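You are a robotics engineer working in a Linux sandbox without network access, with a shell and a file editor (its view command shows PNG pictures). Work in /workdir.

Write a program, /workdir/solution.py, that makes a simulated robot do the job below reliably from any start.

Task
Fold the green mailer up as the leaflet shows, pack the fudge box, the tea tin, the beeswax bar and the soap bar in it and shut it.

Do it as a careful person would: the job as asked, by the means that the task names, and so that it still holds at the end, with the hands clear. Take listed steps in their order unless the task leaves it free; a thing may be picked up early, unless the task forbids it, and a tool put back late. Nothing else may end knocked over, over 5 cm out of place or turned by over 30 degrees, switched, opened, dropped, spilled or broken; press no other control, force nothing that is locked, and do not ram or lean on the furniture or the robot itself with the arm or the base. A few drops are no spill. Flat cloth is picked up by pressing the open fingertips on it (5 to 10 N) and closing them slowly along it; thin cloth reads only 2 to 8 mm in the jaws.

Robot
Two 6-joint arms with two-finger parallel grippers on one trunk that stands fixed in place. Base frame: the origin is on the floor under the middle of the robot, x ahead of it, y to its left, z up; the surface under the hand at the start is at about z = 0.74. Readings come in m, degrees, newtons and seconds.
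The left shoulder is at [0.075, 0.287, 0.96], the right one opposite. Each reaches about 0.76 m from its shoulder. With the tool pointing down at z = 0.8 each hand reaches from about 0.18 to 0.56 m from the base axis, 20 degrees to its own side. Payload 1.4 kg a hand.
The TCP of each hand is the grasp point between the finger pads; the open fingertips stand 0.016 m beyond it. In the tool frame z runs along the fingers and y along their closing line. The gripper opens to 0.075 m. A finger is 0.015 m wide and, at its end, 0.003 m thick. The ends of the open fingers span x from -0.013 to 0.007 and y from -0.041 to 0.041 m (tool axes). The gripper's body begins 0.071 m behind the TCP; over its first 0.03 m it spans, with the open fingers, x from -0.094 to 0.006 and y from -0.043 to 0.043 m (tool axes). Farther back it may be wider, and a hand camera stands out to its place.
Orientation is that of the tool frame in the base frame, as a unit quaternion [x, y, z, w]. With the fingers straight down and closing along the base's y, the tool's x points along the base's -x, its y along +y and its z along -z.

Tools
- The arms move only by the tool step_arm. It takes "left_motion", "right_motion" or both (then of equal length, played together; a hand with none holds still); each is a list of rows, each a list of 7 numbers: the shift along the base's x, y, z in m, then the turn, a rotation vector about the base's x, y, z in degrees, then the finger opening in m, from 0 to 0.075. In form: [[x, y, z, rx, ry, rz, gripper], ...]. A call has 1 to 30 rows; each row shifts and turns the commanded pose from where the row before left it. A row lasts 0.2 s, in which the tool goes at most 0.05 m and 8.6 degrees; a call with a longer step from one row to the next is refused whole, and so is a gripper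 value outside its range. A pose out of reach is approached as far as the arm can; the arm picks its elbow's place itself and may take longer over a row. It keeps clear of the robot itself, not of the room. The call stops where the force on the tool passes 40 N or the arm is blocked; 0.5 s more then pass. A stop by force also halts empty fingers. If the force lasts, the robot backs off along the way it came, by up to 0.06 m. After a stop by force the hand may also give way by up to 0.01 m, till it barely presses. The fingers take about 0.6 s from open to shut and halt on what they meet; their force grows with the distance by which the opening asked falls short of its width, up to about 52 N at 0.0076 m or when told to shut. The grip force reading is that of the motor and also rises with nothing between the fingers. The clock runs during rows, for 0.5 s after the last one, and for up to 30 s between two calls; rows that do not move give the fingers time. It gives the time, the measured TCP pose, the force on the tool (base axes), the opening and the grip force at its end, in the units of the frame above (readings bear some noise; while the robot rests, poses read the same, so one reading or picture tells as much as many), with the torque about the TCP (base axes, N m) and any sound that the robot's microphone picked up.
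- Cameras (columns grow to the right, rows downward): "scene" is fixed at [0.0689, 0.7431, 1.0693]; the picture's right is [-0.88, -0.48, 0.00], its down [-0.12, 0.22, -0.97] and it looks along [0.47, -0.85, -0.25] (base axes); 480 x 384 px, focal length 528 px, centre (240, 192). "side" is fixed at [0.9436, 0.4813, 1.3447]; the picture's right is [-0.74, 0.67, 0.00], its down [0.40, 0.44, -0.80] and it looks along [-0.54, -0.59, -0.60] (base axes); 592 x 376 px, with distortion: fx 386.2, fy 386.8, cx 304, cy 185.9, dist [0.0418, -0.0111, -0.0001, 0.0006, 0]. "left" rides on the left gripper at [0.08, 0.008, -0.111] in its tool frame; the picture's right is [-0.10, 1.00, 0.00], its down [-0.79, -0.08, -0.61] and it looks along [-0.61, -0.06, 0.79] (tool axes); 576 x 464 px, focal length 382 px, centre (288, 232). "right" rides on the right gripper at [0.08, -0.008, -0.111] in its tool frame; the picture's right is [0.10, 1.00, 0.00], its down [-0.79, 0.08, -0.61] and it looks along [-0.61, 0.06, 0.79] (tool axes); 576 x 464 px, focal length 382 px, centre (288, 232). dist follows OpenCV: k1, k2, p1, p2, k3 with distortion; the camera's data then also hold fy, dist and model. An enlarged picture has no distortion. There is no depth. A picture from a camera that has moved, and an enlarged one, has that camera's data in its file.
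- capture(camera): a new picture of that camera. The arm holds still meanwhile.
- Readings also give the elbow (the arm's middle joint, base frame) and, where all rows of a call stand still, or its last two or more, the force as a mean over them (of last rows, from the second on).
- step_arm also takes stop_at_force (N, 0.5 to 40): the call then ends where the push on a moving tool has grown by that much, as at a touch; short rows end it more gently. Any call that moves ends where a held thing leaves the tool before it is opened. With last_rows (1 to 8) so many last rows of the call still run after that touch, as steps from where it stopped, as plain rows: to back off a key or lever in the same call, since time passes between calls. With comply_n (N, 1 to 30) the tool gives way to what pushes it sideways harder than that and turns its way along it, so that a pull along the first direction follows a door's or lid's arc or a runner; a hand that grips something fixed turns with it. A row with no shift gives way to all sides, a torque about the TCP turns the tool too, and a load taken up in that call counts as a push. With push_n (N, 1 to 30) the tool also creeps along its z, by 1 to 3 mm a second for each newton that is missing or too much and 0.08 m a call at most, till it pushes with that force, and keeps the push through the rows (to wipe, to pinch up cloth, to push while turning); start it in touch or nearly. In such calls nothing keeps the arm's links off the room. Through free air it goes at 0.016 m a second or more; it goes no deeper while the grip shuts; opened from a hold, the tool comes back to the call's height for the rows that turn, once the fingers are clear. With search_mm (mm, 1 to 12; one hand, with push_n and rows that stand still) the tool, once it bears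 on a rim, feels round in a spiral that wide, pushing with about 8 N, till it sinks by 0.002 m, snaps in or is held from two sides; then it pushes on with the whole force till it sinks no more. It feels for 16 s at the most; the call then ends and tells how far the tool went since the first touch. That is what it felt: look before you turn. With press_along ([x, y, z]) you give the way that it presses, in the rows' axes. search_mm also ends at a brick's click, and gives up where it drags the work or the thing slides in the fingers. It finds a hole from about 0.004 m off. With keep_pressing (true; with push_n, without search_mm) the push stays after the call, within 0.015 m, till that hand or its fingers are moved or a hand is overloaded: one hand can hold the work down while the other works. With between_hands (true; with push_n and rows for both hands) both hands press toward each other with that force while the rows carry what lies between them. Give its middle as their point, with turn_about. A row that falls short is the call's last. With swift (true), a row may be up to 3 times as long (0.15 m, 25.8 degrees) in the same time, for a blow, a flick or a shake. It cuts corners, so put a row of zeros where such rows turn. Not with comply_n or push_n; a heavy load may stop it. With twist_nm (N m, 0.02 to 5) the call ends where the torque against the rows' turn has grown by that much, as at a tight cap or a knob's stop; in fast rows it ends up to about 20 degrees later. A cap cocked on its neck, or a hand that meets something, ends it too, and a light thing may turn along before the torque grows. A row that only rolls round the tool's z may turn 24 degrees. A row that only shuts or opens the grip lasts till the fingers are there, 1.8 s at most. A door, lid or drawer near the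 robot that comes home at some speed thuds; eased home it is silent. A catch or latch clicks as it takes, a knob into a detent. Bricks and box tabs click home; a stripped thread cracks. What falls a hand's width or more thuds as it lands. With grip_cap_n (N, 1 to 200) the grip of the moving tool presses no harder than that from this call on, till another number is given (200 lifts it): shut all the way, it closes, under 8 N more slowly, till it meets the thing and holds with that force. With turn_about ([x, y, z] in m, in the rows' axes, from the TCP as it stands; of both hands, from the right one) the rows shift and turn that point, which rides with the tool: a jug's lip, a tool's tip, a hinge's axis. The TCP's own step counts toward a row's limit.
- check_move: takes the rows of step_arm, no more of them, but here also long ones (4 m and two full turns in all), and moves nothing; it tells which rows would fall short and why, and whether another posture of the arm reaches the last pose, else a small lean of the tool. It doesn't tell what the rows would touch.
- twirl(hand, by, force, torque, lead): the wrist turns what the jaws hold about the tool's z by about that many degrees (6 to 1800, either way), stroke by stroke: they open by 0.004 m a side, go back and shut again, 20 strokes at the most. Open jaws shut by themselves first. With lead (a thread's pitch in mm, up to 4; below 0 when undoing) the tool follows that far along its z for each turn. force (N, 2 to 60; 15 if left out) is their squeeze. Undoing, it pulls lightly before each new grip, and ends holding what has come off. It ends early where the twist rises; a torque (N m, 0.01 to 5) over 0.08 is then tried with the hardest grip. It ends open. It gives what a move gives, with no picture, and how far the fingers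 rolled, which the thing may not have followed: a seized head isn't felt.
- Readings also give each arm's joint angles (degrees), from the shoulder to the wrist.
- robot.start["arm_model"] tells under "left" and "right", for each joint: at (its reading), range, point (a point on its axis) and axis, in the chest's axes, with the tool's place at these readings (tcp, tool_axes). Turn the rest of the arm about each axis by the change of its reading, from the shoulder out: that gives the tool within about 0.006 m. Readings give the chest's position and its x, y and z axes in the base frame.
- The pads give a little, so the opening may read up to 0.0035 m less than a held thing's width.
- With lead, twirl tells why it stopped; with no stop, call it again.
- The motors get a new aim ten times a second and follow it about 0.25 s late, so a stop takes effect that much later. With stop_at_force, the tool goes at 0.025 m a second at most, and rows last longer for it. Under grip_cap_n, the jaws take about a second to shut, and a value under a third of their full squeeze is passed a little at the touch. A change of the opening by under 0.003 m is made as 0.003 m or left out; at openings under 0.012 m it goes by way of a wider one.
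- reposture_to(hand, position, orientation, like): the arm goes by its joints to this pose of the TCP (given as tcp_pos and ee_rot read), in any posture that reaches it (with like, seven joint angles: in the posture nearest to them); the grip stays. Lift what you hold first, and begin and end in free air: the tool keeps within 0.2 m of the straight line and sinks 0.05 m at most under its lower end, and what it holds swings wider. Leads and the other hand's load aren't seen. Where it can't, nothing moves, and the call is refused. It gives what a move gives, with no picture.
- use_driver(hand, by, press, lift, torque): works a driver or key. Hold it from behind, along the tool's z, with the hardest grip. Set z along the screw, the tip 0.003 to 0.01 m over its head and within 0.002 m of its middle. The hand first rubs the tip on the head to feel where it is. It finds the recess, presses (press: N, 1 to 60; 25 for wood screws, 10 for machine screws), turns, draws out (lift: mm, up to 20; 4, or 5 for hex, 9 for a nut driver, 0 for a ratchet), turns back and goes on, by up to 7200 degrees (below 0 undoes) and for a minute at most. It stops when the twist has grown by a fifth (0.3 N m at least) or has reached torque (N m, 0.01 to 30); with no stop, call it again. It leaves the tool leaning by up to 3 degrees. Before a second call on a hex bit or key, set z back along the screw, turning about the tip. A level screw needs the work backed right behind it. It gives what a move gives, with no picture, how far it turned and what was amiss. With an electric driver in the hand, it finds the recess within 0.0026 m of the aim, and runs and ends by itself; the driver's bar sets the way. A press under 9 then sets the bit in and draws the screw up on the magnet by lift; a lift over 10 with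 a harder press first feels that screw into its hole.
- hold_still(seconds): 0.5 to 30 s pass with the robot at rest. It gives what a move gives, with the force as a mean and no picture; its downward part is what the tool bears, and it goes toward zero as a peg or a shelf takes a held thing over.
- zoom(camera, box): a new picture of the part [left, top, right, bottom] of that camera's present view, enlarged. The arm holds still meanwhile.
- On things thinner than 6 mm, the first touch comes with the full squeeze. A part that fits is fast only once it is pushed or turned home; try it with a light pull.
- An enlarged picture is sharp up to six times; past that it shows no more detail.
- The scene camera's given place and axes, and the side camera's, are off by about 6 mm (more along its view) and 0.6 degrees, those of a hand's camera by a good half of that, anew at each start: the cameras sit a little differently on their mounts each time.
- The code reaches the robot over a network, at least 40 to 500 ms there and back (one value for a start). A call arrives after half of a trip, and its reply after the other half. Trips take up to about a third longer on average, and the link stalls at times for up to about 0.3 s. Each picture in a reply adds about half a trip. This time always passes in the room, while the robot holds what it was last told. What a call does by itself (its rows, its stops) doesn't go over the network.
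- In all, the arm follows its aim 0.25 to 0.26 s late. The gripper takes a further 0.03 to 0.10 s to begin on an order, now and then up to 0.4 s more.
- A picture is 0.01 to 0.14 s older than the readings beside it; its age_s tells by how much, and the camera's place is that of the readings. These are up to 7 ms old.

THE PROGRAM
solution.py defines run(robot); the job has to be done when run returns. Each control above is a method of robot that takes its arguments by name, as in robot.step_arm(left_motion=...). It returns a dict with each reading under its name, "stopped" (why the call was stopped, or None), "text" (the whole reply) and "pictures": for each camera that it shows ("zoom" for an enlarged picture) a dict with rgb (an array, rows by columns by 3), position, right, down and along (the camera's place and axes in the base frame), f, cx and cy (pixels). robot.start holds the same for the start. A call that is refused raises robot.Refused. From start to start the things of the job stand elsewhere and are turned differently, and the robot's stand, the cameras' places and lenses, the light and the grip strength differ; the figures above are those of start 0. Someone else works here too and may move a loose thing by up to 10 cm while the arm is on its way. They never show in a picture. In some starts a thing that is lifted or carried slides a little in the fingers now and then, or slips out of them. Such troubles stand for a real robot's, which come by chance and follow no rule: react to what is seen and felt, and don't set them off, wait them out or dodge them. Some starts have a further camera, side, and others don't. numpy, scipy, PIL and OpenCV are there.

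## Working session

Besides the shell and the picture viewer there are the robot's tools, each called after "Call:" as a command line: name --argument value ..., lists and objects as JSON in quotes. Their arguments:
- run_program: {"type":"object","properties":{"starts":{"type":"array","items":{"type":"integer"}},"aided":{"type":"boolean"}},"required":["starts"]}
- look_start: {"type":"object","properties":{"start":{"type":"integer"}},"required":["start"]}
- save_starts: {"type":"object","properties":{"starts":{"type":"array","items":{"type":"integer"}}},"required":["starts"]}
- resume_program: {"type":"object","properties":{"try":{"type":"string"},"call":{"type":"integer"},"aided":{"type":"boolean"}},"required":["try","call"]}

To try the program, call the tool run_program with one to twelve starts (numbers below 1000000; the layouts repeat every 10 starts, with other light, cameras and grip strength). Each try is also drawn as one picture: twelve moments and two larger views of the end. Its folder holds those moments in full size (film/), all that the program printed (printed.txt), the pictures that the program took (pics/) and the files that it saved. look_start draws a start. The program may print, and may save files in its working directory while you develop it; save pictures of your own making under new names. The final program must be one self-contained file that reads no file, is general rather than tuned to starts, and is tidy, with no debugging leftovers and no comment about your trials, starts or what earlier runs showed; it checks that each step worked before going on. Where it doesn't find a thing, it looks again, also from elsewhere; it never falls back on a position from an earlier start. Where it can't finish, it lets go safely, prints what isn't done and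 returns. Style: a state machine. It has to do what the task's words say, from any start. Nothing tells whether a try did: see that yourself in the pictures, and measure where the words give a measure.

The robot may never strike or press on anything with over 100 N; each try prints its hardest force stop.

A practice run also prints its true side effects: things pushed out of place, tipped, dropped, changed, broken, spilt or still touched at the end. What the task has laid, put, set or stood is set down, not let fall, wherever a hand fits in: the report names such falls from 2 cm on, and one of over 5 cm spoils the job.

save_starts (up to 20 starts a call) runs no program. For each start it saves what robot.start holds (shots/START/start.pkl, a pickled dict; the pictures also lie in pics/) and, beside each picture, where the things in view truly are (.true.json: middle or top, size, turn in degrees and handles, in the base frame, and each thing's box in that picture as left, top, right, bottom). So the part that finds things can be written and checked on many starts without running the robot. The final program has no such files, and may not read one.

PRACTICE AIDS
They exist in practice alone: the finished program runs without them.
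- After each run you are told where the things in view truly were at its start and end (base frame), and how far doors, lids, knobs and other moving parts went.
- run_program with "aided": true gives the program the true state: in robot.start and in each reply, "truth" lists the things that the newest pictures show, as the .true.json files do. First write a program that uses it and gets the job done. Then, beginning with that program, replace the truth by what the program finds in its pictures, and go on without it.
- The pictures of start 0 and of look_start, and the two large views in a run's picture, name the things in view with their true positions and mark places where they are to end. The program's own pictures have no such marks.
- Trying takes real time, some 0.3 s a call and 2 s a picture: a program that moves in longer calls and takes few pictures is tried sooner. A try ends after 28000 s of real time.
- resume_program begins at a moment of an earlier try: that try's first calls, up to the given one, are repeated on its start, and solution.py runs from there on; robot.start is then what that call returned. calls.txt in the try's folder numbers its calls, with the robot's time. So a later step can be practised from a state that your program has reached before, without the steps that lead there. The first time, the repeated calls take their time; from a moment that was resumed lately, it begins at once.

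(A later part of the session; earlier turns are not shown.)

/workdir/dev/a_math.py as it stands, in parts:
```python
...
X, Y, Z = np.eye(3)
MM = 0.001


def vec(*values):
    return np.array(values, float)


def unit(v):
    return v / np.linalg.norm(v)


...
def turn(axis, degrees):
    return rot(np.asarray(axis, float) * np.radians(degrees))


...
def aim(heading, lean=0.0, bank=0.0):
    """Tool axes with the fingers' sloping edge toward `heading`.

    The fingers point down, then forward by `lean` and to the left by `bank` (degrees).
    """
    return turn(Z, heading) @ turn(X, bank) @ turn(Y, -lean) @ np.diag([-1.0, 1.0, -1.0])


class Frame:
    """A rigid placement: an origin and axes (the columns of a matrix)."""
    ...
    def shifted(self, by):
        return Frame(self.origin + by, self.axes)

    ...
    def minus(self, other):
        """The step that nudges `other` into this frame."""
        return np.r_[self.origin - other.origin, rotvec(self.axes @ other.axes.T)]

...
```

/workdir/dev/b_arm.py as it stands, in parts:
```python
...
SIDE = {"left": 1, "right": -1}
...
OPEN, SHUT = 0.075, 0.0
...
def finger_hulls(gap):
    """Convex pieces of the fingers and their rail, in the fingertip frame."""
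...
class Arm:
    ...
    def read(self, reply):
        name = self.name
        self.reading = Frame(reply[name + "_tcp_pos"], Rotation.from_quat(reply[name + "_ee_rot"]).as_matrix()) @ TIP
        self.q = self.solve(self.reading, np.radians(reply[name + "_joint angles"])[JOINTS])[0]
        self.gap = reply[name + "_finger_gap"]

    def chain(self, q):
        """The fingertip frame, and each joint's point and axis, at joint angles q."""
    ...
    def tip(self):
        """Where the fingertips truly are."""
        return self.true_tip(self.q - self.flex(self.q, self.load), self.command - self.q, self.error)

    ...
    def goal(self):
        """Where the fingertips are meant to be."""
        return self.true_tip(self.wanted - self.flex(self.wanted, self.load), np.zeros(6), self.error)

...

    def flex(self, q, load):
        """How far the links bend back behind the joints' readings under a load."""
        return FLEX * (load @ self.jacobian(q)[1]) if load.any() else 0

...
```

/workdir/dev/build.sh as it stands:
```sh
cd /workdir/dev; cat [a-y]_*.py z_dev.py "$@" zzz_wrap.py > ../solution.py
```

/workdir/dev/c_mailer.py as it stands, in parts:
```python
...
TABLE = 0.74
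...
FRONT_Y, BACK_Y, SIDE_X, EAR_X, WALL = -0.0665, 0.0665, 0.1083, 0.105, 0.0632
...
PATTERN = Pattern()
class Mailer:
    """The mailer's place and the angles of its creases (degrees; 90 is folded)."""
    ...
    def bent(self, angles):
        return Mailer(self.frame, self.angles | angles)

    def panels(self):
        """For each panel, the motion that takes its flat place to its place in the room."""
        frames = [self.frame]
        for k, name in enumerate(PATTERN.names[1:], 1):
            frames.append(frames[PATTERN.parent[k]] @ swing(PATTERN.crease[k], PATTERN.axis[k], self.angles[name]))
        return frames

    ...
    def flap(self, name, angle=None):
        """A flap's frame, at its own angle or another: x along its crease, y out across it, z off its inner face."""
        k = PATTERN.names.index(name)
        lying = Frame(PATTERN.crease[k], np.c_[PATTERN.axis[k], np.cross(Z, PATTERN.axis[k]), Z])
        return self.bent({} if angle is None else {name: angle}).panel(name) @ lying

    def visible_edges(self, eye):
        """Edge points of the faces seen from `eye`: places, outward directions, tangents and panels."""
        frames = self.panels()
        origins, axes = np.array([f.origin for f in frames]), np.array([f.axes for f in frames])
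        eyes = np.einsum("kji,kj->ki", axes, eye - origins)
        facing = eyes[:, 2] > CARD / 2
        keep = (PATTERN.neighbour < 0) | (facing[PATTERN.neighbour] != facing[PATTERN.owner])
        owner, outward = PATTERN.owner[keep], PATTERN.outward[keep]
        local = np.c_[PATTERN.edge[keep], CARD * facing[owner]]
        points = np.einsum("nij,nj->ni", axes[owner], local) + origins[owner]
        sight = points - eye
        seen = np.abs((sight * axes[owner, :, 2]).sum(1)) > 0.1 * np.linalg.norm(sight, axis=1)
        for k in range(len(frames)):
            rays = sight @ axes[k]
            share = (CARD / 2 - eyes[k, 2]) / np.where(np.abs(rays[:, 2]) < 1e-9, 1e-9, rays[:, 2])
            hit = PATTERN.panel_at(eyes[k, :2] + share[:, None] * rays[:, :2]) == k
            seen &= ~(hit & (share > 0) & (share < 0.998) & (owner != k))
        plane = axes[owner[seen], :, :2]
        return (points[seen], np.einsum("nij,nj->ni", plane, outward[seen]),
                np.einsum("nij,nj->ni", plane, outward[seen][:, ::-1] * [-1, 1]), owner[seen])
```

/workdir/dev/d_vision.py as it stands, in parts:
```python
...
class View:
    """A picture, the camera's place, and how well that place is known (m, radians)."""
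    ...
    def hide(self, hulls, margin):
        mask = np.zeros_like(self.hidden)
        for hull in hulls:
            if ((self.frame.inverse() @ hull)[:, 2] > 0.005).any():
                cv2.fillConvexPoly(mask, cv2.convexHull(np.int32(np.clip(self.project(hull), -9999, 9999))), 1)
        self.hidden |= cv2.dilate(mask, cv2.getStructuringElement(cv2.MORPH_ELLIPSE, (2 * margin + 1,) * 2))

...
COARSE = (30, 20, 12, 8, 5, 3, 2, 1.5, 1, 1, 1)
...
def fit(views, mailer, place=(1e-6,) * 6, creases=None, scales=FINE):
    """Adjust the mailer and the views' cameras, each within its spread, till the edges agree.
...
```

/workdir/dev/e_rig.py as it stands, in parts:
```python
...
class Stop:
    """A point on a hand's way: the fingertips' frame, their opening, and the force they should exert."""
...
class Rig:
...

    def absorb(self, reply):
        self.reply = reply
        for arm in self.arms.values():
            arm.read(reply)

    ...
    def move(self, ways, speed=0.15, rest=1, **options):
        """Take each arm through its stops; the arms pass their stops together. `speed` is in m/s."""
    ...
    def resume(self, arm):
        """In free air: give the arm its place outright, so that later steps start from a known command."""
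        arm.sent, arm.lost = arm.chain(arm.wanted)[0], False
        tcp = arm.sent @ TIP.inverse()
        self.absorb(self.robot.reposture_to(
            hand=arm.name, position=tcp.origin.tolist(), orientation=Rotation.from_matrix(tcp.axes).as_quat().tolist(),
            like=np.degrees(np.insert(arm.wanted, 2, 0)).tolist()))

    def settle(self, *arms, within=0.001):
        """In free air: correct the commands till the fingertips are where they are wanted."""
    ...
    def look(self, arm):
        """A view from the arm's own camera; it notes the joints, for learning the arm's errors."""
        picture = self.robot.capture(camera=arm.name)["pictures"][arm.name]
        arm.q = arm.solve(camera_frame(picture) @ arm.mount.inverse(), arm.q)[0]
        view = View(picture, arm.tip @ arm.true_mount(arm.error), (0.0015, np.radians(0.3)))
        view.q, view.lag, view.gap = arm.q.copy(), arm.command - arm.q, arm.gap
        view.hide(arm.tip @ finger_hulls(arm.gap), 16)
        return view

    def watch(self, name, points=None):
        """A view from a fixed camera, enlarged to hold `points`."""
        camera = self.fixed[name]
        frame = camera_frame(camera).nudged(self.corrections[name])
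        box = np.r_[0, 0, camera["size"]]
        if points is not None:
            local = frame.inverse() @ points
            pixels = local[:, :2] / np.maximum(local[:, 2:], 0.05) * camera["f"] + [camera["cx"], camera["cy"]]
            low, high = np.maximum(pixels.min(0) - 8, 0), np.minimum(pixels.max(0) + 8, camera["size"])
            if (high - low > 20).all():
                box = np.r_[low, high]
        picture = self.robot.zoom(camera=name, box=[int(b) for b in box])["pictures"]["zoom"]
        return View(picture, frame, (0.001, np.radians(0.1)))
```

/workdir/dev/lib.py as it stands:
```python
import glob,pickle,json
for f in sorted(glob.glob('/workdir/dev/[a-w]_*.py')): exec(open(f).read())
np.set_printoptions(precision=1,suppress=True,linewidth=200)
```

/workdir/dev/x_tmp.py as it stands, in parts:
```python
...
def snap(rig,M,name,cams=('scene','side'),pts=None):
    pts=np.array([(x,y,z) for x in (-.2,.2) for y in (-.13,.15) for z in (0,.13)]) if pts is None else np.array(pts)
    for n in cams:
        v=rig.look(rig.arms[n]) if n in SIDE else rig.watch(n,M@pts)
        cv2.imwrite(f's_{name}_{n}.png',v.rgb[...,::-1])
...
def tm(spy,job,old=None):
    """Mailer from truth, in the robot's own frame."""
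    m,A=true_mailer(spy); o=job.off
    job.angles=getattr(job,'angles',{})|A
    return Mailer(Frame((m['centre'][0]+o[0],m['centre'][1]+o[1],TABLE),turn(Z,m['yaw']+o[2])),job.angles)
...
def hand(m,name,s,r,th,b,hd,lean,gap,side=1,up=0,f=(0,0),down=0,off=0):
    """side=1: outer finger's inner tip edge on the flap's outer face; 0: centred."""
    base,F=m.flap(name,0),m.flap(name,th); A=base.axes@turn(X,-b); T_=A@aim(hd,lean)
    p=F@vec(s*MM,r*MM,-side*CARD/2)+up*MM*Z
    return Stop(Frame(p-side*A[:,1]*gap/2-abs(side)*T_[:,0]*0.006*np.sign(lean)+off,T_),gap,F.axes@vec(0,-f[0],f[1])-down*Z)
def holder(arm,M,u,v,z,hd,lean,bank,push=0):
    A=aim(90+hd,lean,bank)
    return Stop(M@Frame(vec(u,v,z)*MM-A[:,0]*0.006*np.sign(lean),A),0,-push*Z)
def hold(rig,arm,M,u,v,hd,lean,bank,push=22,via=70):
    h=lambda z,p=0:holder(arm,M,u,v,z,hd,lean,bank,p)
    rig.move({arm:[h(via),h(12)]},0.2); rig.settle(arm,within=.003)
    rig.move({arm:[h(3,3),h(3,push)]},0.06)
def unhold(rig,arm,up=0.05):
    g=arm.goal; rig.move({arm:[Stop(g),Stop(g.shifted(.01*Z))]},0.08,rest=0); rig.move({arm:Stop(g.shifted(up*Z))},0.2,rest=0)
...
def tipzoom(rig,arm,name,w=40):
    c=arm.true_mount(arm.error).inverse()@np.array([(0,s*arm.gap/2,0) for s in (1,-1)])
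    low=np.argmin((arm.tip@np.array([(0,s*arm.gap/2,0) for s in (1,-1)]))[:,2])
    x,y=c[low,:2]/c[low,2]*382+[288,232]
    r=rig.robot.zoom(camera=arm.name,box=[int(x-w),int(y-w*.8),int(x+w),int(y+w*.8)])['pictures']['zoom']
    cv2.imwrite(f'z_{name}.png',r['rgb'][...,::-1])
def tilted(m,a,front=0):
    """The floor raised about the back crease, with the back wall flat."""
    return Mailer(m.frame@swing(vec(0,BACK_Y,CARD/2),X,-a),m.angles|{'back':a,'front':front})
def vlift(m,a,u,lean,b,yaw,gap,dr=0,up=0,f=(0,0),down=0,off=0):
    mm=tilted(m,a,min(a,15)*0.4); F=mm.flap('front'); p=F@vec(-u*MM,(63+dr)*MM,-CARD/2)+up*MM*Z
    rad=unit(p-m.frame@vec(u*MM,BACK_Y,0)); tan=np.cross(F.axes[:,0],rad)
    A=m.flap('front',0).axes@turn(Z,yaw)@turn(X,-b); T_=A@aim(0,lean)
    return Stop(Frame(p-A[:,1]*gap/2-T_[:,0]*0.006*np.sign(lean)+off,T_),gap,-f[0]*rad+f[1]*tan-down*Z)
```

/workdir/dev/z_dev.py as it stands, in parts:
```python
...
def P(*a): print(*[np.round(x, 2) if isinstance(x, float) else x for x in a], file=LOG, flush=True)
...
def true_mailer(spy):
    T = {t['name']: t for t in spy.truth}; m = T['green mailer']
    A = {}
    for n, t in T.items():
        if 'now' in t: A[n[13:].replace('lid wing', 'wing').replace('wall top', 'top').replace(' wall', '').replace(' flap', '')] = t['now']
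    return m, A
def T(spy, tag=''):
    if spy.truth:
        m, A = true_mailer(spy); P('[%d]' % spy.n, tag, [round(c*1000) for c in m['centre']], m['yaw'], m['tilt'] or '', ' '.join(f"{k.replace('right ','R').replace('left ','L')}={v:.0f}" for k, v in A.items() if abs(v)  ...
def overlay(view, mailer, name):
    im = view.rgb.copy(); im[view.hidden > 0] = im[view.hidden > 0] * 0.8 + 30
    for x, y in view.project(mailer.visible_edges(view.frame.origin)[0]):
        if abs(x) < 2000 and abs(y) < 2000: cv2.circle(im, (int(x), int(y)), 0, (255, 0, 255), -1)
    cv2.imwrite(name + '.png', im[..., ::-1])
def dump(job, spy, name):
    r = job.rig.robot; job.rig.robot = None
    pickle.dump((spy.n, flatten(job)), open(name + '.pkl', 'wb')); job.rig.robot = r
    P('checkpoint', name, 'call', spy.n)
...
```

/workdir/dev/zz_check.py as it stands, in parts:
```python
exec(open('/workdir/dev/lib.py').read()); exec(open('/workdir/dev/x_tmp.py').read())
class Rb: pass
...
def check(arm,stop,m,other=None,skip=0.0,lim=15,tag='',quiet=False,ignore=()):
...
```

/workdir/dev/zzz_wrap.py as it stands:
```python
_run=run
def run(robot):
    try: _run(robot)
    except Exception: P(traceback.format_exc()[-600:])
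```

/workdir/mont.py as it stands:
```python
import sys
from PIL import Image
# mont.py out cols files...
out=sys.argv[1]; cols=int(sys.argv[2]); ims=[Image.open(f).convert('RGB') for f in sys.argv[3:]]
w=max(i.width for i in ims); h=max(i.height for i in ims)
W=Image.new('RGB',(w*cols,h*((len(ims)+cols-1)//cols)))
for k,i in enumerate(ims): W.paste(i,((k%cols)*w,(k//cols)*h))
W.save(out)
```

```bash
cd /workdir/dev; cat > e6.py <<'EOF'
def run(robot):
    job,spy,rig,L,R,go=resume('020*/cal',robot); m=tm(spy,job); M=m.frame
    h=lambda z,p=0,lat=0:Stop(holder(L,M,-40,20,z,-90,35,-20).frame,0,-p*Z-lat*X)
    hold(rig,L,M,-40,20,-90,35,-20,28)
    first=True
    for lean,b,gap,Fr in ((0,3.5,.075,7),(0,6,.075,7),(0,10,.05,7),(0,20,.05,7),(0,35,.05,7),(-4,4.5,.075,7),(4,4.5,.075,7),(0,2,.075,7)):
        off=np.zeros(3); m=tm(spy,job).bent({'front':0})
        lf=lambda th,dr=0,**k:hand(m,'front',-55,63+dr,th,b,0,lean,gap,off=off,**k)
        rig.move({R:([lf(0,7,up=70)] if first else [])+[lf(0,7,up=20),lf(0,7,up=8)]},0.15,rest=3); first=False; rig.settle(R,within=.002)
        rig.move({R:[lf(0,6,down=2)]},0.03); off=(R.tip.origin-R.goal.origin)*Z
        rig.move({R:[lf(0,-2,down=1.5),lf(0,0,f=(Fr,0),down=2),lf(0,0,f=(Fr,0),down=6)],L:[h(3,28),h(3,28,3),h(3,28,3)]},0.05); off=off+R.tip.origin-lf(0).frame.origin
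        out=f'{lean} {b} {gap} off {off*1000} rot {np.degrees(R.tip.minus(R.goal)[3:])}'
        if b in (3.5,10): tipzoom(rig,R,str(b),25)
        for th in (4,7,9,11,13):
            rig.move({R:[lf(th,f=(Fr,th/14*4.2))]},.04); a=tm(spy,job).angles['front']; out+=f' | {a:.1f} {(R.tip.origin-R.goal.origin)[[0,2]]*1000}'
            if a<1.5: break
        P(out)
        if a>1.5: rig.move({R:[lf(0,f=(Fr,0),down=1),lf(0,7)],L:[h(3,28,3),h(3,28)]},0.06)
        else: rig.move({R:Stop(R.tip.shifted(.008*Z)),L:h(3,28)})
EOF
sh build.sh e6.py
```

```text
(no output)
```

Call:
resume_program --try "020_start0" --call 107 --aided true

```text
start 0: the program ran to its end; ended at 277 s after 37 calls; force stops 0; side effects: gift mailer is still touched; picture: runs/036_start0/film.png
truly, at the start (base frame, m): green mailer middle [0.453, 0.0, 0.741], turned -147.0 degrees; fudge box middle [0.4, 0.282, 0.749], turned -10.0 degrees; green mailer inside top [0.455, -0.003, 0.743], turned -147.0 degrees; tea tin middle [0.587, 0.245, 0.749], turned 179.0 degrees; beeswax bar middle [0.386, -0.454, 0.748], turned -100.0 degrees; soap bar middle [0.293, -0.324, 0.749], turned 179.0 degrees; green mailer right back ear middle [0.393, -0.154, 0.741], turned to 0.0 degrees (shut 90.0, open 0.0); green mailer right lid wing middle [0.459, -0.23, 0.741], turned to 0.0 degrees (shut 90.0, open 0.0); green mailer right inner wall middle [0.278, -0.114, 0.741], turned to 0.0 degrees (shut 90.0, open 0.0); green mailer right wall top middle [0.306, -0.095, 0.741], turned to 0.0 degrees (shut 90.0, open 0.0); green mailer right front ear middle [0.287, 0.007, 0.741], turned to -0.0 degrees (shut 90.0, open 0.0); green mailer right outer wall middle [0.335, -0.076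, 0.741], turned to 0.0 degrees (shut 90.0, open 0.0); green mailer front wall middle [0.399, 0.082, 0.741], turned to 0.0 degrees (shut 90.0, open 0.0); green mailer back wall middle [0.506, -0.082, 0.741], turned to -0.0 degrees (shut 90.0, open 0.0); green mailer lid middle [0.559, -0.162, 0.741], turned to 0.0 degrees (shut 90.0, open 0.0); green mailer tuck flap middle [0.61, -0.24, 0.741], turned to -0.0 degrees (shut 90.0, open 0.0)
truly, at the end (base frame, m): green mailer middle [0.384, -0.028, 0.741], turned -91.0 degrees; fudge box middle [0.4, 0.282, 0.749], turned -10.0 degrees; green mailer inside top [0.388, -0.028, 0.743], turned -91.0 degrees; tea tin middle [0.587, 0.245, 0.749], turned 179.0 degrees; beeswax bar middle [0.386, -0.454, 0.748], turned -100.0 degrees; soap bar middle [0.289, -0.339, 0.749], turned 159.0 degrees; green mailer front wall middle [0.286, -0.027, 0.742], turned to 0.3 degrees (shut 90.0, open 0.0); green mailer back wall middle [0.482, -0.029, 0.742], turned to 0.0 degrees (shut 90.0, open 0.0); green mailer right front ear middle [0.285, -0.162, 0.742], turned to -0.0 degrees (shut 90.0, open 0.0); green mailer left outer wall middle [0.385, 0.112, 0.742], turned to 0.0 degrees (shut 90.0, open 0.0); green mailer left back ear middle [0.482, 0.106, 0.742], turned to 0.0 degrees (shut 90.0, open 0.0); green mailer left wall top middle [0.386, 0.147, 0.742], turned to -0.0 degrees (shut 90.0, open 0.0); green mailer left front ear middle [0.289, 0.108, 0.742], turned to 0.1 degrees (shut 90.0, open 0.0); green mailer right outer wall middle [0.382, -0.168, 0.742], turned to 0.0 degrees (shut 90.0, open 0.0); green mailer left inner wall middle [0.386, 0.181, 0.742], turned to 0.0 degrees (shut 90.0, open 0.0); green mailer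 lid middle [0.578, -0.03, 0.742], turned to -0.0 degrees (shut 90.0, open 0.0)
truly, parts that move: green mailer right back ear turns from 90 (shut) to 0 (open) degrees: 0 at the start, 0 to 1.4 on the way, 1.4 at the end; green mailer right lid wing turns from 90 (shut) to 0 (open) degrees: 0 at the start, 0 to 0 on the way, 0 at the end; green mailer right inner wall turns from 90 (shut) to 0 (open) degrees: 0 at the start, 0 to 0 on the way, 0 at the end; green mailer right wall top turns from 90 (shut) to 0 (open) degrees: 0 at the start, 0 to 0 on the way, -0 at the end; green mailer right front ear turns from 90 (shut) to 0 (open) degrees: -0 at the start, -0 to -0 on the way, -0 at the end; green mailer right outer wall turns from 90 (shut) to 0 (open) degrees: 0 at the start, 0 to 0 on the way, 0 at the end; green mailer front wall turns from 90 (shut) to 0 (open) degrees: 0 at the start, 0 to 10.2 on the way, 0.3 at the end; green mailer back wall turns from 90 (shut) to 0 (open) degrees: -0 at the start, -0 to -0 on the way, 0 at the end
```

```bash
/workdir/log; cd /workdir/runs/036*; python3 /workdir/mont.py /tmp/m.png 2 z_*.png
```

```text
/workdir/runs/036_start0
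0 3.5 0.075 off [-1.9 -1.8  2.9] rot [-0.7  0.6  0.1] | 4.2 [-1.1 -0.7] | 6.3 [-1.1 -1.6] | 8.4 [-1.3 -1.5] | 10.2 [-0.8 -1.5] | -0.0 [49.  20.5]
0 6 0.075 off [-1.4 -0.9  3.3] rot [-0.   0.5 -0.1] | 4.4 [-0.6 -0.4] | 7.3 [-0.7 -0.7] | 8.7 [-0.7 -1.1] | -0.0 [40.8 14.5]
0 10 0.05 off [-1.6 -1.6  4.3] rot [-0.5  0.2  0.1] | 5.5 [-0.9  0.5] | 0.2 [32.  14.8]
0 20 0.05 off [-1.2 -0.5  3.9] rot [ 0.   0.4 -0.1] | 4.5 [-1.1 -0.5] | 0.3 [27.1 15.8]
   [144] right hand out of reach, approached as far as the arm can: row 3 (row 3: the arm would meet the robot's body; short by 0.009 m and 0.0 degrees)
6, in run
    try: _run(robot)
         ~~~~^^^^^^^
  File "solution.py", line 1013, in run
    rig.move({R:([lf(0,7,up=70)] if first else [])+[lf(0,7,up=20),lf(0,7,up=8)]},0.15,rest=3); first=False; rig.settle(R,within=.002)
    ~~~~~~~~^^^^^^^^^^^^^^^^^^^^^^^^^^^^^^^^^^^^^^^^^^^^^^^^^^^^^^^^^^^^^^^^^^^^^^^^^^^^^^^^^
  File "solution.py", line 631, in move
    self.send(rows, **options)
    ~~~~~~~~~^^^^^^^^^^^^^^^^^
  File "solution.py", line 601, in send
    raise Trouble(f"the arm stopped short: {reply['stopped'] or 'out of reach'}")
<run_path>.Trouble: the arm stopped short: out of reach
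```

View /tmp/m.png

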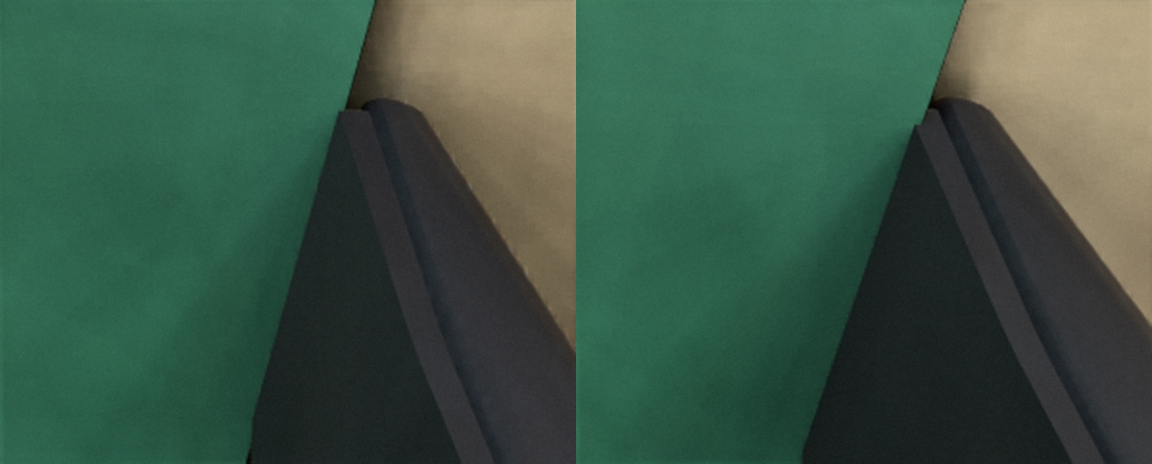

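```bash
cd /workdir/dev; cat > e6.py <<'EOF'
def run(robot):
    job,spy,rig,L,R,go=resume('020*/cal',robot); m=tm(spy,job); M=m.frame
    h=lambda z,p=0,lat=0:Stop(holder(L,M,-40,20,z,-90,35,-20).frame,0,-p*Z-lat*X)
    hold(rig,L,M,-40,20,-90,35,-20,26)
    first=True
    for b,Fr,th,dn,follow in ((3.5,7,6,6,0),(3.5,7,13,6,0),(3.5,10,13,6,0),(3.5,13,13,6,0),(3.5,10,13,15,0),(3.5,10,13,6,.7),(3.5,7,13,6,.7),(3.5,5,13,6,.7),(3.5,4,6,6,0),(3.5,12,6,6,0)):
        off=np.zeros(3); m=tm(spy,job).bent({'front':0})
        lf=lambda th,dr=0,**k:hand(m,'front',-55,63+dr,th,b-follow*th,0,0,.075,off=off,**k)
        rig.move({R:([lf(0,7,up=70)] if first else [])+[lf(0,7,up=20),lf(0,7,up=8)]},0.15,rest=3); first=False; rig.settle(R,within=.002)
        rig.move({R:[lf(0,6,down=2)]},0.03); off=(R.tip.origin-R.goal.origin)*Z
        rig.move({R:[lf(0,-2,down=1.5),lf(0,0,f=(5,0),down=2),lf(0,0,f=(5,0),down=dn),lf(0,0,f=(Fr,0),down=dn)],L:[h(3,26),h(3,26,2),h(3,26,2),h(3,26,Fr/2)]},0.05); off=off+R.tip.origin-lf(0).frame.origin
        out=f'b{b} Fr{Fr} th{th} dn{dn} fo{follow} off {off*1000}'
        rig.move({R:[lf(0,f=(Fr,0)),lf(th,f=(Fr,th/14*4.2))]},.1,rest=0); t0=spy.last['time_s']
        for k in range(6):
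            a=tm(spy,job).angles['front']; out+=f" | {spy.last['time_s']-t0:.1f}s {a:.1f}"
            if a<1.5: break
            spy.hold_still(seconds=.5*2**max(0,k-1))
        rig.absorb(spy.last); P(out)
        if a>1.5: rig.move({R:[lf(0,f=(Fr,0),down=1),lf(0,7)],L:[h(3,26,3),h(3,26)]},0.06)
        else: rig.move({R:Stop(R.tip.shifted(.008*Z)),L:h(3,26)})
EOF
sh build.sh e6.py
```

```text
(no output)
```

Call:
resume_program --try "020_start0" --call 107 --aided true

```text
start 0: the program ran to its end; ended at 443 s after 99 calls; force stops 0; side effects: gift mailer is still touched; picture: runs/037_start0/film.png
truly, at the start (base frame, m): green mailer middle [0.453, 0.0, 0.741], turned -147.0 degrees; fudge box middle [0.4, 0.282, 0.749], turned -10.0 degrees; green mailer inside top [0.455, -0.003, 0.743], turned -147.0 degrees; tea tin middle [0.587, 0.245, 0.749], turned 179.0 degrees; beeswax bar middle [0.386, -0.454, 0.748], turned -100.0 degrees; soap bar middle [0.293, -0.324, 0.749], turned 179.0 degrees; green mailer right back ear middle [0.393, -0.154, 0.741], turned to 0.0 degrees (shut 90.0, open 0.0); green mailer right lid wing middle [0.459, -0.23, 0.741], turned to 0.0 degrees (shut 90.0, open 0.0); green mailer right inner wall middle [0.278, -0.114, 0.741], turned to 0.0 degrees (shut 90.0, open 0.0); green mailer right wall top middle [0.306, -0.095, 0.741], turned to 0.0 degrees (shut 90.0, open 0.0); green mailer right front ear middle [0.287, 0.007, 0.741], turned to -0.0 degrees (shut 90.0, open 0.0); green mailer right outer wall middle [0.335, -0.076, 0.741], turned to 0.0 degrees (shut 90.0, open 0.0); green mailer front wall middle [0.399, 0.082, 0.741], turned to 0.0 degrees (shut 90.0, open 0.0); green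 mailer back wall middle [0.506, -0.082, 0.741], turned to -0.0 degrees (shut 90.0, open 0.0); green mailer lid middle [0.559, -0.162, 0.741], turned to 0.0 degrees (shut 90.0, open 0.0); green mailer tuck flap middle [0.61, -0.24, 0.741], turned to -0.0 degrees (shut 90.0, open 0.0)
truly, at the end (base frame, m): green mailer middle [0.403, -0.028, 0.741], turned -82.0 degrees; fudge box middle [0.4, 0.282, 0.749], turned -10.0 degrees; green mailer inside top [0.407, -0.028, 0.743], turned -82.0 degrees; tea tin middle [0.587, 0.245, 0.749], turned 179.0 degrees; soap bar middle [0.289, -0.339, 0.749], turned 159.0 degrees; green mailer front wall middle [0.306, -0.041, 0.742], turned to 1.2 degrees (shut 90.0, open 0.0); green mailer right front ear middle [0.325, -0.175, 0.742], turned to 0.0 degrees (shut 90.0, open 0.0); green mailer back wall middle [0.5, -0.015, 0.741], turned to 0.0 degrees (shut 90.0, open 0.0); green mailer left outer wall middle [0.384, 0.11, 0.742], turned to 0.1 degrees (shut 90.0, open 0.0); green mailer left back ear middle [0.481, 0.118, 0.742], turned to 0.1 degrees (shut 90.0, open 0.0); green mailer left wall top middle [0.379, 0.145, 0.742], turned to -0.0 degrees (shut 90.0, open 0.0); green mailer right outer wall middle [0.422, -0.167, 0.742], turned to 0.0 degrees (shut 90.0, open 0.0); green mailer left front ear middle [0.289, 0.092, 0.742], turned to 0.1 degrees (shut 90.0, open 0.0); green mailer right wall top middle [0.426, -0.202, 0.742], turned to -0.0 degrees (shut 90.0, open 0.0); green mailer left inner wall middle [0.375, 0.179, 0.742], turned to 0.0 degrees (shut 90.0, open 0.0); green mailer lid middle [0.596, -0.002, 0.742], turned to 0.0 degrees (shut 90.0, open 0.0)
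truly, parts that move: green mailer right back ear turns from 90 (shut) to 0 (open) degrees: 0 at the start, 0 to 1.4 on the way, 1.4 at the end; green mailer right lid wing turns from 90 (shut) to 0 (open) degrees: 0 at the start, 0 to 0 on the way, 0 at the end; green mailer right inner wall turns from 90 (shut) to 0 (open) degrees: 0 at the start, 0 to 0 on the way, 0 at the end; green mailer right wall top turns from 90 (shut) to 0 (open) degrees: 0 at the start, 0 to 0 on the way, -0 at the end; green mailer right front ear turns from 90 (shut) to 0 (open) degrees: -0 at the start, -0 to -0 on the way, 0 at the end; green mailer right outer wall turns from 90 (shut) to 0 (open) degrees: 0 at the start, 0 to 0.1 on the way, 0 at the end; green mailer front wall turns from 90 (shut) to 0 (open) degrees: 0 at the start, 0 to 13.9 on the way, 1.2 at the end; green mailer back wall turns from 90 (shut) to 0 (open) degrees: -0 at the start, -0 to -0 on the way, 0 at the end
```

```bash
/workdir/log | cut -c1-200 | grep -v 'held still'
```

```text
/workdir/runs/037_start0
b3.5 Fr7 th6 dn6 fo0 off [-2. -3.  3.] | 0.0s 5.3 | 1.4s 5.5 | 2.7s 5.6 | 4.6s 5.7 | 7.4s 5.9 | 12.3s 6.2
b3.5 Fr7 th13 dn6 fo0 off [-1.3 -1.6  2.8] | 0.0s 11.7 | 1.3s 11.7 | 2.7s 11.7 | 4.7s 11.7 | 7.5s 0.1
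b3.5 Fr10 th13 dn6 fo0 off [-2.4 -1.8  3. ] | 0.0s 0.0
b3.5 Fr13 th13 dn6 fo0 off [-5.  -3.2  2.7] | 0.0s 0.9
b3.5 Fr10 th13 dn15 fo0 off [-2.5  0.8  3.2] | 0.0s 12.2 | 1.4s 12.4 | 2.7s 12.6 | 4.5s 12.7 | 7.4s 13.0 | 12.2s 13.3
b3.5 Fr10 th13 dn6 fo0.7 off [-2.6 -1.9  3.7] | 0.0s 0.7
b3.5 Fr7 th13 dn6 fo0.7 off [-2.1 -2.2  2.8] | 0.0s 11.7 | 1.4s 11.7 | 2.8s 11.7 | 4.6s 11.8 | 7.5s 11.8 | 12.3s 11.8
b3.5 Fr5 th13 dn6 fo0.7 off [-1.4  1.2  3. ] | 0.0s 0.0
b3.5 Fr4 th6 dn6 fo0 off [-1.1 -0.4  3. ] | 0.0s 5.5 | 1.4s 5.6 | 2.7s 5.6 | 4.6s 5.8 | 7.5s 5.9 | 12.3s 6.2
b3.5 Fr12 th6 dn6 fo0 off [-4.1 -3.7  1.9] | 0.0s 5.0 | 1.4s 5.1 | 2.8s 5.1 | 4.6s 5.2 | 7.5s 5.3 | 12.4s 5.4
```

```bash
cd /workdir/dev; cat > e6.py <<'EOF'
def run(robot):
    job,spy,rig,L,R,go=resume('020*/cal',robot); m=tm(spy,job); M=m.frame
    hold(rig,L,M,-45,102,-90,35,0,23)
    off=np.zeros(3); Fr=8
    lf=lambda a,dr=0,**k:vlift(m,a,55,0,3.5-min(1.2*a,16),0,.075,dr,off=off,**k)
    rig.move({R:[lf(0,7,up=70),lf(0,7,up=20),lf(0,7,up=8)]},0.15,rest=3); rig.settle(R,within=.002)
    go({R:[lf(0,6,down=2)]},0.03); off=(R.tip.origin-R.goal.origin)*Z
    go({R:[lf(0,-2,down=1.5),lf(0,0,f=(5,0),down=2),lf(0,0,f=(5,0),down=15),lf(0,0,f=(Fr,0),down=15)]},0.06); P(off*1000)
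    go({R:[lf(0,f=(Fr,0))]+[lf(a,f=(Fr,2.4*min(1,a/14))) for a in (5,10,15,20,25,30,36)]},.1)
    snap(rig,M,'a',('scene',))
    go({R:[lf(a,f=(Fr,1.2)) for a in (30,25)]+[lf(19,f=(5,0)),lf(18,f=(0,0)),lf(18,12)]},.08)
    snap(rig,M,'b',('scene',))
    dump(job,spy,'v')
    pin=lambda r,g=.05,**k:hand(m,'front',-45,r,55,32,0,20,g,side=0,**k)
    go({R:[pin(85)]},.15); rig.settle(R,within=.002)
    go({R:[pin(60),pin(24)]},.08)
    snap(rig,M,'c',('scene',))
    go({R:[pin(24,0.025)]},.08)
    go({R:[pin(24,0)]},.08,rest=3)
    snap(rig,M,'d',('scene',))
    unhold(rig,L); T(spy)
    go({R:[pin(24,0.04)]},.08,rest=3)
    go({R:[pin(80,0.04)]},.1)
    snap(rig,M,'e')
    dump(job,spy,'p')
EOF
sh build.sh e6.py
cat > /tmp/p3.py <<'EOF'
exec(open('/workdir/dev/zz_check.py').read())
M=Frame((.383,-.028,TABLE),turn(Z,-91)); m=Mailer(M)
H=holder(L,M,-45,102,3,-90,35,0,23)
for a in (0,15,25,36): check(R,vlift(m,a,55,0,3.5-min(1.2*a,16),0,.075,f=(8,2.4),down=15*(a==0)),tilted(m,a,min(a,15)*.6),H)
EOF
python3 /tmp/p3.py
```

```text
           slack    58 body   63 table   73 other   58 j5/fore 0:front/finger 2:floor/finger
           slack    34 body   93 table  110 other   27 j5/fore 1:front/finger 7:floor/finger
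           slack    27 body  109 table  142 other   26 l4/fore 2:front/finger
           slack    18 body  129 table  174 other   18 j5/fore 2:front/finger
```

```bash
cd /workdir/dev; sed -i 's/vlift(m,a,55,0,3.5-min(1.2\*a,16)/vlift(m,a,62,0,3.5-min(1.2*a,14)/; s/hold(rig,L,M,-45,102/hold(rig,L,M,-50,102/' e6.py; sh build.sh e6.py
```

```text
(no output)
```

Call:
resume_program --try "020_start0" --call 107 --aided true

```text
start 0: the program ran to its end; ended at 257 s after 25 calls; force stops 0; side effects: none; picture: runs/038_start0/film.png
truly, at the start (base frame, m): green mailer middle [0.453, 0.0, 0.741], turned -147.0 degrees; fudge box middle [0.4, 0.282, 0.749], turned -10.0 degrees; green mailer inside top [0.455, -0.003, 0.743], turned -147.0 degrees; tea tin middle [0.587, 0.245, 0.749], turned 179.0 degrees; beeswax bar middle [0.386, -0.454, 0.748], turned -100.0 degrees; soap bar middle [0.293, -0.324, 0.749], turned 179.0 degrees; green mailer right back ear middle [0.393, -0.154, 0.741], turned to 0.0 degrees (shut 90.0, open 0.0); green mailer right lid wing middle [0.459, -0.23, 0.741], turned to 0.0 degrees (shut 90.0, open 0.0); green mailer right inner wall middle [0.278, -0.114, 0.741], turned to 0.0 degrees (shut 90.0, open 0.0); green mailer right wall top middle [0.306, -0.095, 0.741], turned to 0.0 degrees (shut 90.0, open 0.0); green mailer right front ear middle [0.287, 0.007, 0.741], turned to -0.0 degrees (shut 90.0, open 0.0); green mailer right outer wall middle [0.335, -0.076, 0.741], turned to 0.0 degrees (shut 90.0, open 0.0); green mailer front wall middle [0.399, 0.082, 0.741], turned to 0.0 degrees (shut 90.0, open 0.0); green mailer back wall middle [0.506, -0.082, 0.741], turned to -0.0 degrees (shut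 90.0, open 0.0); green mailer lid middle [0.559, -0.162, 0.741], turned to 0.0 degrees (shut 90.0, open 0.0); green mailer tuck flap middle [0.61, -0.24, 0.741], turned to -0.0 degrees (shut 90.0, open 0.0)
truly, at the end (base frame, m): green mailer middle [0.393, -0.034, 0.751], turned -88.0 degrees; fudge box middle [0.4, 0.282, 0.749], turned -10.0 degrees; green mailer inside top [0.397, -0.034, 0.751], turned -88.0 degrees; tea tin middle [0.587, 0.245, 0.749], turned 179.0 degrees; beeswax bar middle [0.386, -0.454, 0.748], turned -100.0 degrees; soap bar middle [0.289, -0.339, 0.749], turned 159.0 degrees; green mailer front wall middle [0.301, -0.037, 0.777], turned to 26.9 degrees (shut 90.0, open 0.0); green mailer back wall middle [0.49, -0.03, 0.742], turned to 8.8 degrees (shut 90.0, open 0.0); green mailer left back ear middle [0.484, 0.104, 0.742], turned to 0.2 degrees (shut 90.0, open 0.0); green mailer right front ear middle [0.307, -0.172, 0.777], turned to 0.0 degrees (shut 90.0, open 0.0); green mailer lid middle [0.587, -0.027, 0.743], turned to -1.3 degrees (shut 90.0, open 0.0); green mailer left lid wing middle [0.584, 0.094, 0.743], turned to 0.1 degrees (shut 90.0, open 0.0); green mailer left outer wall middle [0.388, 0.106, 0.751], turned to 0.3 degrees (shut 90.0, open 0.0); green mailer left wall top middle [0.387, 0.141, 0.751], turned to -0.0 degrees (shut 90.0, open 0.0); green mailer right outer wall middle [0.398, -0.174, 0.751], turned to 0.7 degrees (shut 90.0, open 0.0); green mailer left front ear middle [0.297, 0.097, 0.777], turned to 0.1 degrees (shut 90.0, open 0.0)
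truly, parts that move: green mailer right back ear turns from 90 (shut) to 0 (open) degrees: 0 at the start, 0 to 1.4 on the way, 1.3 at the end; green mailer right lid wing turns from 90 (shut) to 0 (open) degrees: 0 at the start, 0 to 0 on the way, 0 at the end; green mailer right inner wall turns from 90 (shut) to 0 (open) degrees: 0 at the start, 0 to 0 on the way, 0 at the end; green mailer right wall top turns from 90 (shut) to 0 (open) degrees: 0 at the start, 0 to 0 on the way, 0 at the end; green mailer right front ear turns from 90 (shut) to 0 (open) degrees: -0 at the start, -0 to -0 on the way, 0 at the end; green mailer right outer wall turns from 90 (shut) to 0 (open) degrees: 0 at the start, 0 to 1.9 on the way, 0.7 at the end; green mailer front wall turns from 90 (shut) to 0 (open) degrees: 0 at the start, 0 to 51.7 on the way, 26.9 at the end; green mailer back wall turns from 90 (shut) to 0 (open) degrees: -0 at the start, -0 to 35.5 on the way, 8.8 at the end
```

```bash
/workdir/log | cut -c1-220; cd /workdir/runs/038*; python3 /workdir/mont.py /tmp/m.png 3 s_[a-e]_scene.png s_e_side.png; python3 -c "
from PIL import Image; i=Image.open('/tmp/m.png'); i.resize((1200,i.height*1200//i.width)).save('/tmp/m.png')"
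```

```text
/workdir/runs/038_start0
[114]  r at [ 59.9 -97.7   4.8] miss [-2.2  0.4  2.5] r0 g75.0 F [-2.   2.8 -6.9] P [ 0.2  0.3 -3.4] [383, -28, 742] -91.0  
[115]  r at [ 63.  -93.7   5. ] miss [ 1.2 -1.9  0.2] r1 g75.0 F [ -1.    7.7 -16.9] P [ -0.2   8.4 -14.9] [383, -28, 742] -91.0  
[0.  0.  2.5]
[116]  r at [ 63.  -68.3 117.7] miss [10.4  6.7  1.3] r3 g75.0 F [-7.2 13.6 -1.9] P [-1.9  6.2 -2.7] [403, -34, 781] -88.0 36 back=36 front=6 Louter=2
[118]  r at [  50.9 -101.4   66.9] miss [ 0.   1.9 -0.5] r0 g75.0 F [ 2.5 -3.5  1.3] P [ 0.  -0.4 -0.1] [391, -34, 753] -88.0 10 back=10 Louter=2 Router=2
checkpoint v call 119
[120]  r at [  30.5 -123.7   73.1] miss [-2.2  1.6  2.1] r1 g50.0 F [ 2.8 -2.4  1.6] P [-0.1  0.7 -1.3] [391, -34, 753] -88.0 10 back=10 Louter=2
[122]  r at [ 34.3 -89.8  20.5] miss [-0.3  0.6 -0.5] r0 g50.0 F [-1.3  2.  -2.2] P [ 0.2 -1.6  2.2] [391, -34, 753] -88.0 10 back=10 Louter=2 Router=2
[124]  r at [ 33.3 -88.1  21. ] miss [-1.3  1.3 -0.1] r1 g25.8 F [-1.3  2.5 -4.3] P [ 0.2 -2.4  2.6] [390, -34, 749] -88.0 6 front=22 back=6
[125]  r at [ 31.8 -78.4  27.1] miss [-2.8 11.   6.1] r3 g2.3 F [-0.8  1.5 -1.9] P [ 0.3 -5.3  3.9] [390, -34, 745] -88.0 3 front=52 back=3
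[128]  [391, -34, 746] -88.0 3 front=52 back=4
[129]  r at [ 28.7 -85.   24.9] miss [-5.8  7.4  3.8] r2 g40.3 F [-0.9 -0.5 -0.7] P [ 1.1 -4.6  4.5] [393, -34, 751] -88.0 8 front=27 back=9
[130]  r at [  32.5 -121.7   68.4] miss [-0.3  2.7  1.5] r0 g40.3 F [ 1.9 -2.3  2.9] P [-0.  -0.  -0.3] [393, -34, 751] -88.0 8 front=27 back=9
checkpoint p call 132
```

View /tmp/m.png

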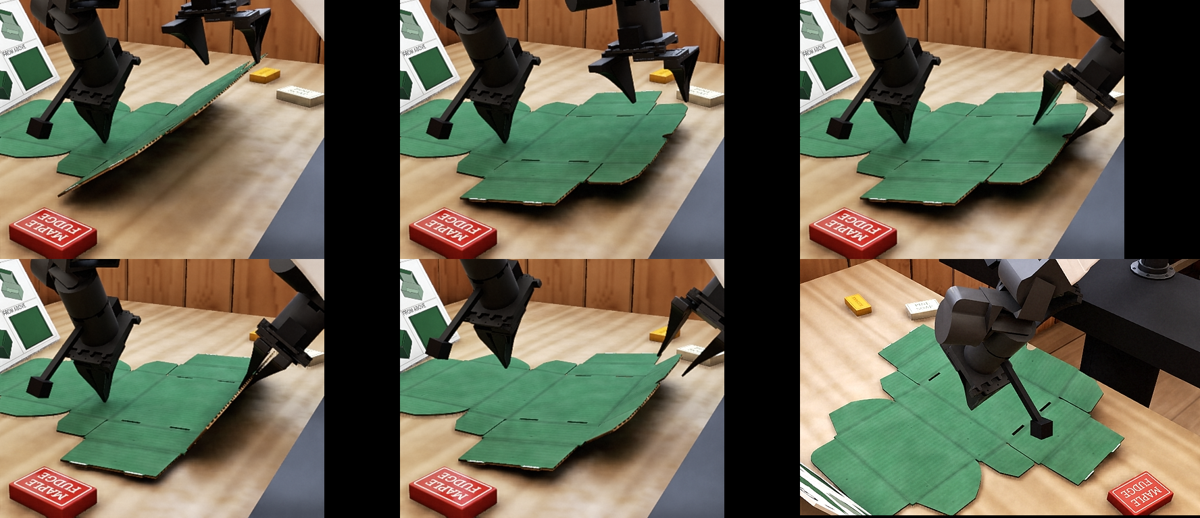

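```bash
cd /workdir/dev; python3 - <<'EOF'
s=open('b_arm.py').read()
s=s.replace('''    def flex(self, q, load):''','''    def hulls(self):
        """Convex pieces that hold the whole arm."""
        tip, (_, shoulder, elbow, knuckle, motor, _) = self.tip, self.chain(self.q)[1]
        wrist, palm, eye = tip @ np.array([(-0.044, 0, -0.182), (-0.044, 0, -0.125), self.mount.origin])
        limbs = [(shoulder, elbow, 0.06), (elbow, knuckle, 0.06), (knuckle, wrist, 0.04), (wrist, palm, 0.032),
                 (wrist, wrist + 0.07 * unit(motor - wrist), 0.034), (palm, eye, 0.007), (eye, eye, 0.025)]
        return [*(tip @ finger_hulls(self.gap)), *(np.r_[a + r * CUBE, b + r * CUBE] for a, b, r in limbs)]

    def flex(self, q, load):''')
open('b_arm.py','w').write(s)
s=open('a_math.py').read()
s=s.replace("MM = 0.001\n","MM = 0.001\nCUBE = np.array([(x, y, z) for x in (-1, 1) for y in (-1, 1) for z in (-1, 1)])\n")
open('a_math.py','w').write(s)
s=open('c_mailer.py').read()
s=s.replace('''    def visible_edges(self, eye):''','''    def corners(self):
        return np.concatenate([frame @ np.c_[outline, np.zeros(len(outline))]
                               for frame, outline in zip(self.panels(), PATTERN.outlines)])

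    def visible_edges(self, eye):''')
open('c_mailer.py','w').write(s)
s=open('e_rig.py').read()
s=s.replace('''        view.hide(arm.tip @ finger_hulls(arm.gap), 16)
''','''        view.hide(arm.tip @ finger_hulls(arm.gap), 16)
        view.hide(self.other(arm).hulls(), 6)
''').replace('''        return View(picture, frame, (0.001, np.radians(0.1)))''','''        view = View(picture, frame, (0.001, np.radians(0.1)))
        view.hide(self.left.hulls() + self.right.hulls(), 6)
        return view''').replace('''    def absorb(self, reply):''','''    def other(self, arm):
        return self.right if arm is self.left else self.left

    def absorb(self, reply):''')
open('e_rig.py','w').write(s)
s=open('x_tmp.py').read()
s+='''
def lookout(arm): return Stop(Frame((0.33,arm.side*0.27,0.975),aim(-arm.side*70,5)),OPEN)
def see(job,spy,m,creases,cams=('left','right'),rock=False,name=None,place=(.01,.1)):
    rig=job.rig; vs=[rig.look(rig.arms[n]) if n in SIDE else rig.watch(n,m.corners()) for n in cams]; t0=time.process_time()
    cr={n:3 for n in PATTERN.names}|creases
    m,sh,inf=fit(vs,m,(place[0],place[0],.01 if rock else .0005,.1 if rock else .003,.1 if rock else .003,place[1]),cr,scales=COARSE)
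    A=true_mailer(spy)[1]; job.mailer=m
    P('see',m.frame.origin*1000,f'{m.frame.yaw:.1f} tilt {np.degrees(np.arccos(m.frame.axes[2,2])):.1f}',np.round(sh,2).tolist(),' '.join(f"{k.replace('right ','R').replace('left ','L')}={v:.0f}"+(f"({A[k]:.0f})" if k in A else '') for k,v in m.angles.items() if abs(v)>2.5 or abs(A.get(k,0))>2.5),f'{time.process_time()-t0:.1f}s'); T(spy,'   true')
    if name:
        for v,n in zip(vs,cams): overlay(v,m,f'o_{name}_{n}')
    return m
def level(m):
    f=m.frame; c=f@vec(0,BACK_Y,0); A=turn(Z,f.yaw); return Mailer(Frame(vec(c[0],c[1],TABLE)-A@vec(0,BACK_Y,0),A),m.angles)
def bend(m,name,s,r,th,hd,lean,grip,moment=0,down=0,via=None):
    """Pinch pose on a flap at angle th, exerting a moment about its crease and a push at the crease."""
    F=m.flap(name,th); G=F if via is None else m.bent({name:th}).flap(via)
    f=G@Frame((s*MM,r*MM,0),turn(X,-90)@aim(hd,lean)); ax=F.axes[:,0]; d=F.origin-f.origin; d=d-ax*(d@ax)
    return Stop(f,grip,-down*Z,moment*ax+np.cross(d,-down*Z))
'''
open('x_tmp.py','w').write(s)
EOF
cat > e6.py <<'EOF'
def run(robot):
    job,spy,rig,L,R,go=resume('038*/p',robot)
    rig.move({a:lookout(a) for a in (L,R)},.2,rest=2)
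    m=tilted(job.mailer,12,33); m=see(job,spy,m,{'front':15,'back':10},('left','right','scene'),True,'a')
    m=level(m)
    pin=lambda th,r,g,**k:bend(m,'front',-45,r,th,0,20,g,**k)
    go({R:[Stop(pin(60,85,.05).frame.shifted(.05*Z)),pin(60,85,.05)]},.2); rig.settle(R,within=.002)
    go({R:[pin(60,26,.05)]},.08)
    go({R:[pin(60,26,.02),pin(60,26,0,moment=.3,down=4)]},.08,rest=3)
    for top in (100,108,116,116,124):
        go({R:[pin(th,26,0,moment=.25+.0025*th,down=7) for th in np.linspace(top-30,top,4)]},.1,tag=top)
        go({R:[pin(top-15,26,0,moment=.25,down=5),pin(top-30,26,0,down=3)]},.1)
        go({R:[pin(top-30,26,.03)]},.1,rest=3,tag='  rest')
        if top<124: rig.move({R:[pin(top-30,26,0,down=2)]},.1,rest=3)
    go({R:[pin(94,90,.03)]},.1)
    rig.move({R:lookout(R)},.2,rest=2)
    m=see(job,spy,m.bent({'front':88}),{'front':15,'back':10},('left','right'),True,'b')
    dump(job,spy,'f')
EOF
sh build.sh e6.py
```

```text
(no output)
```

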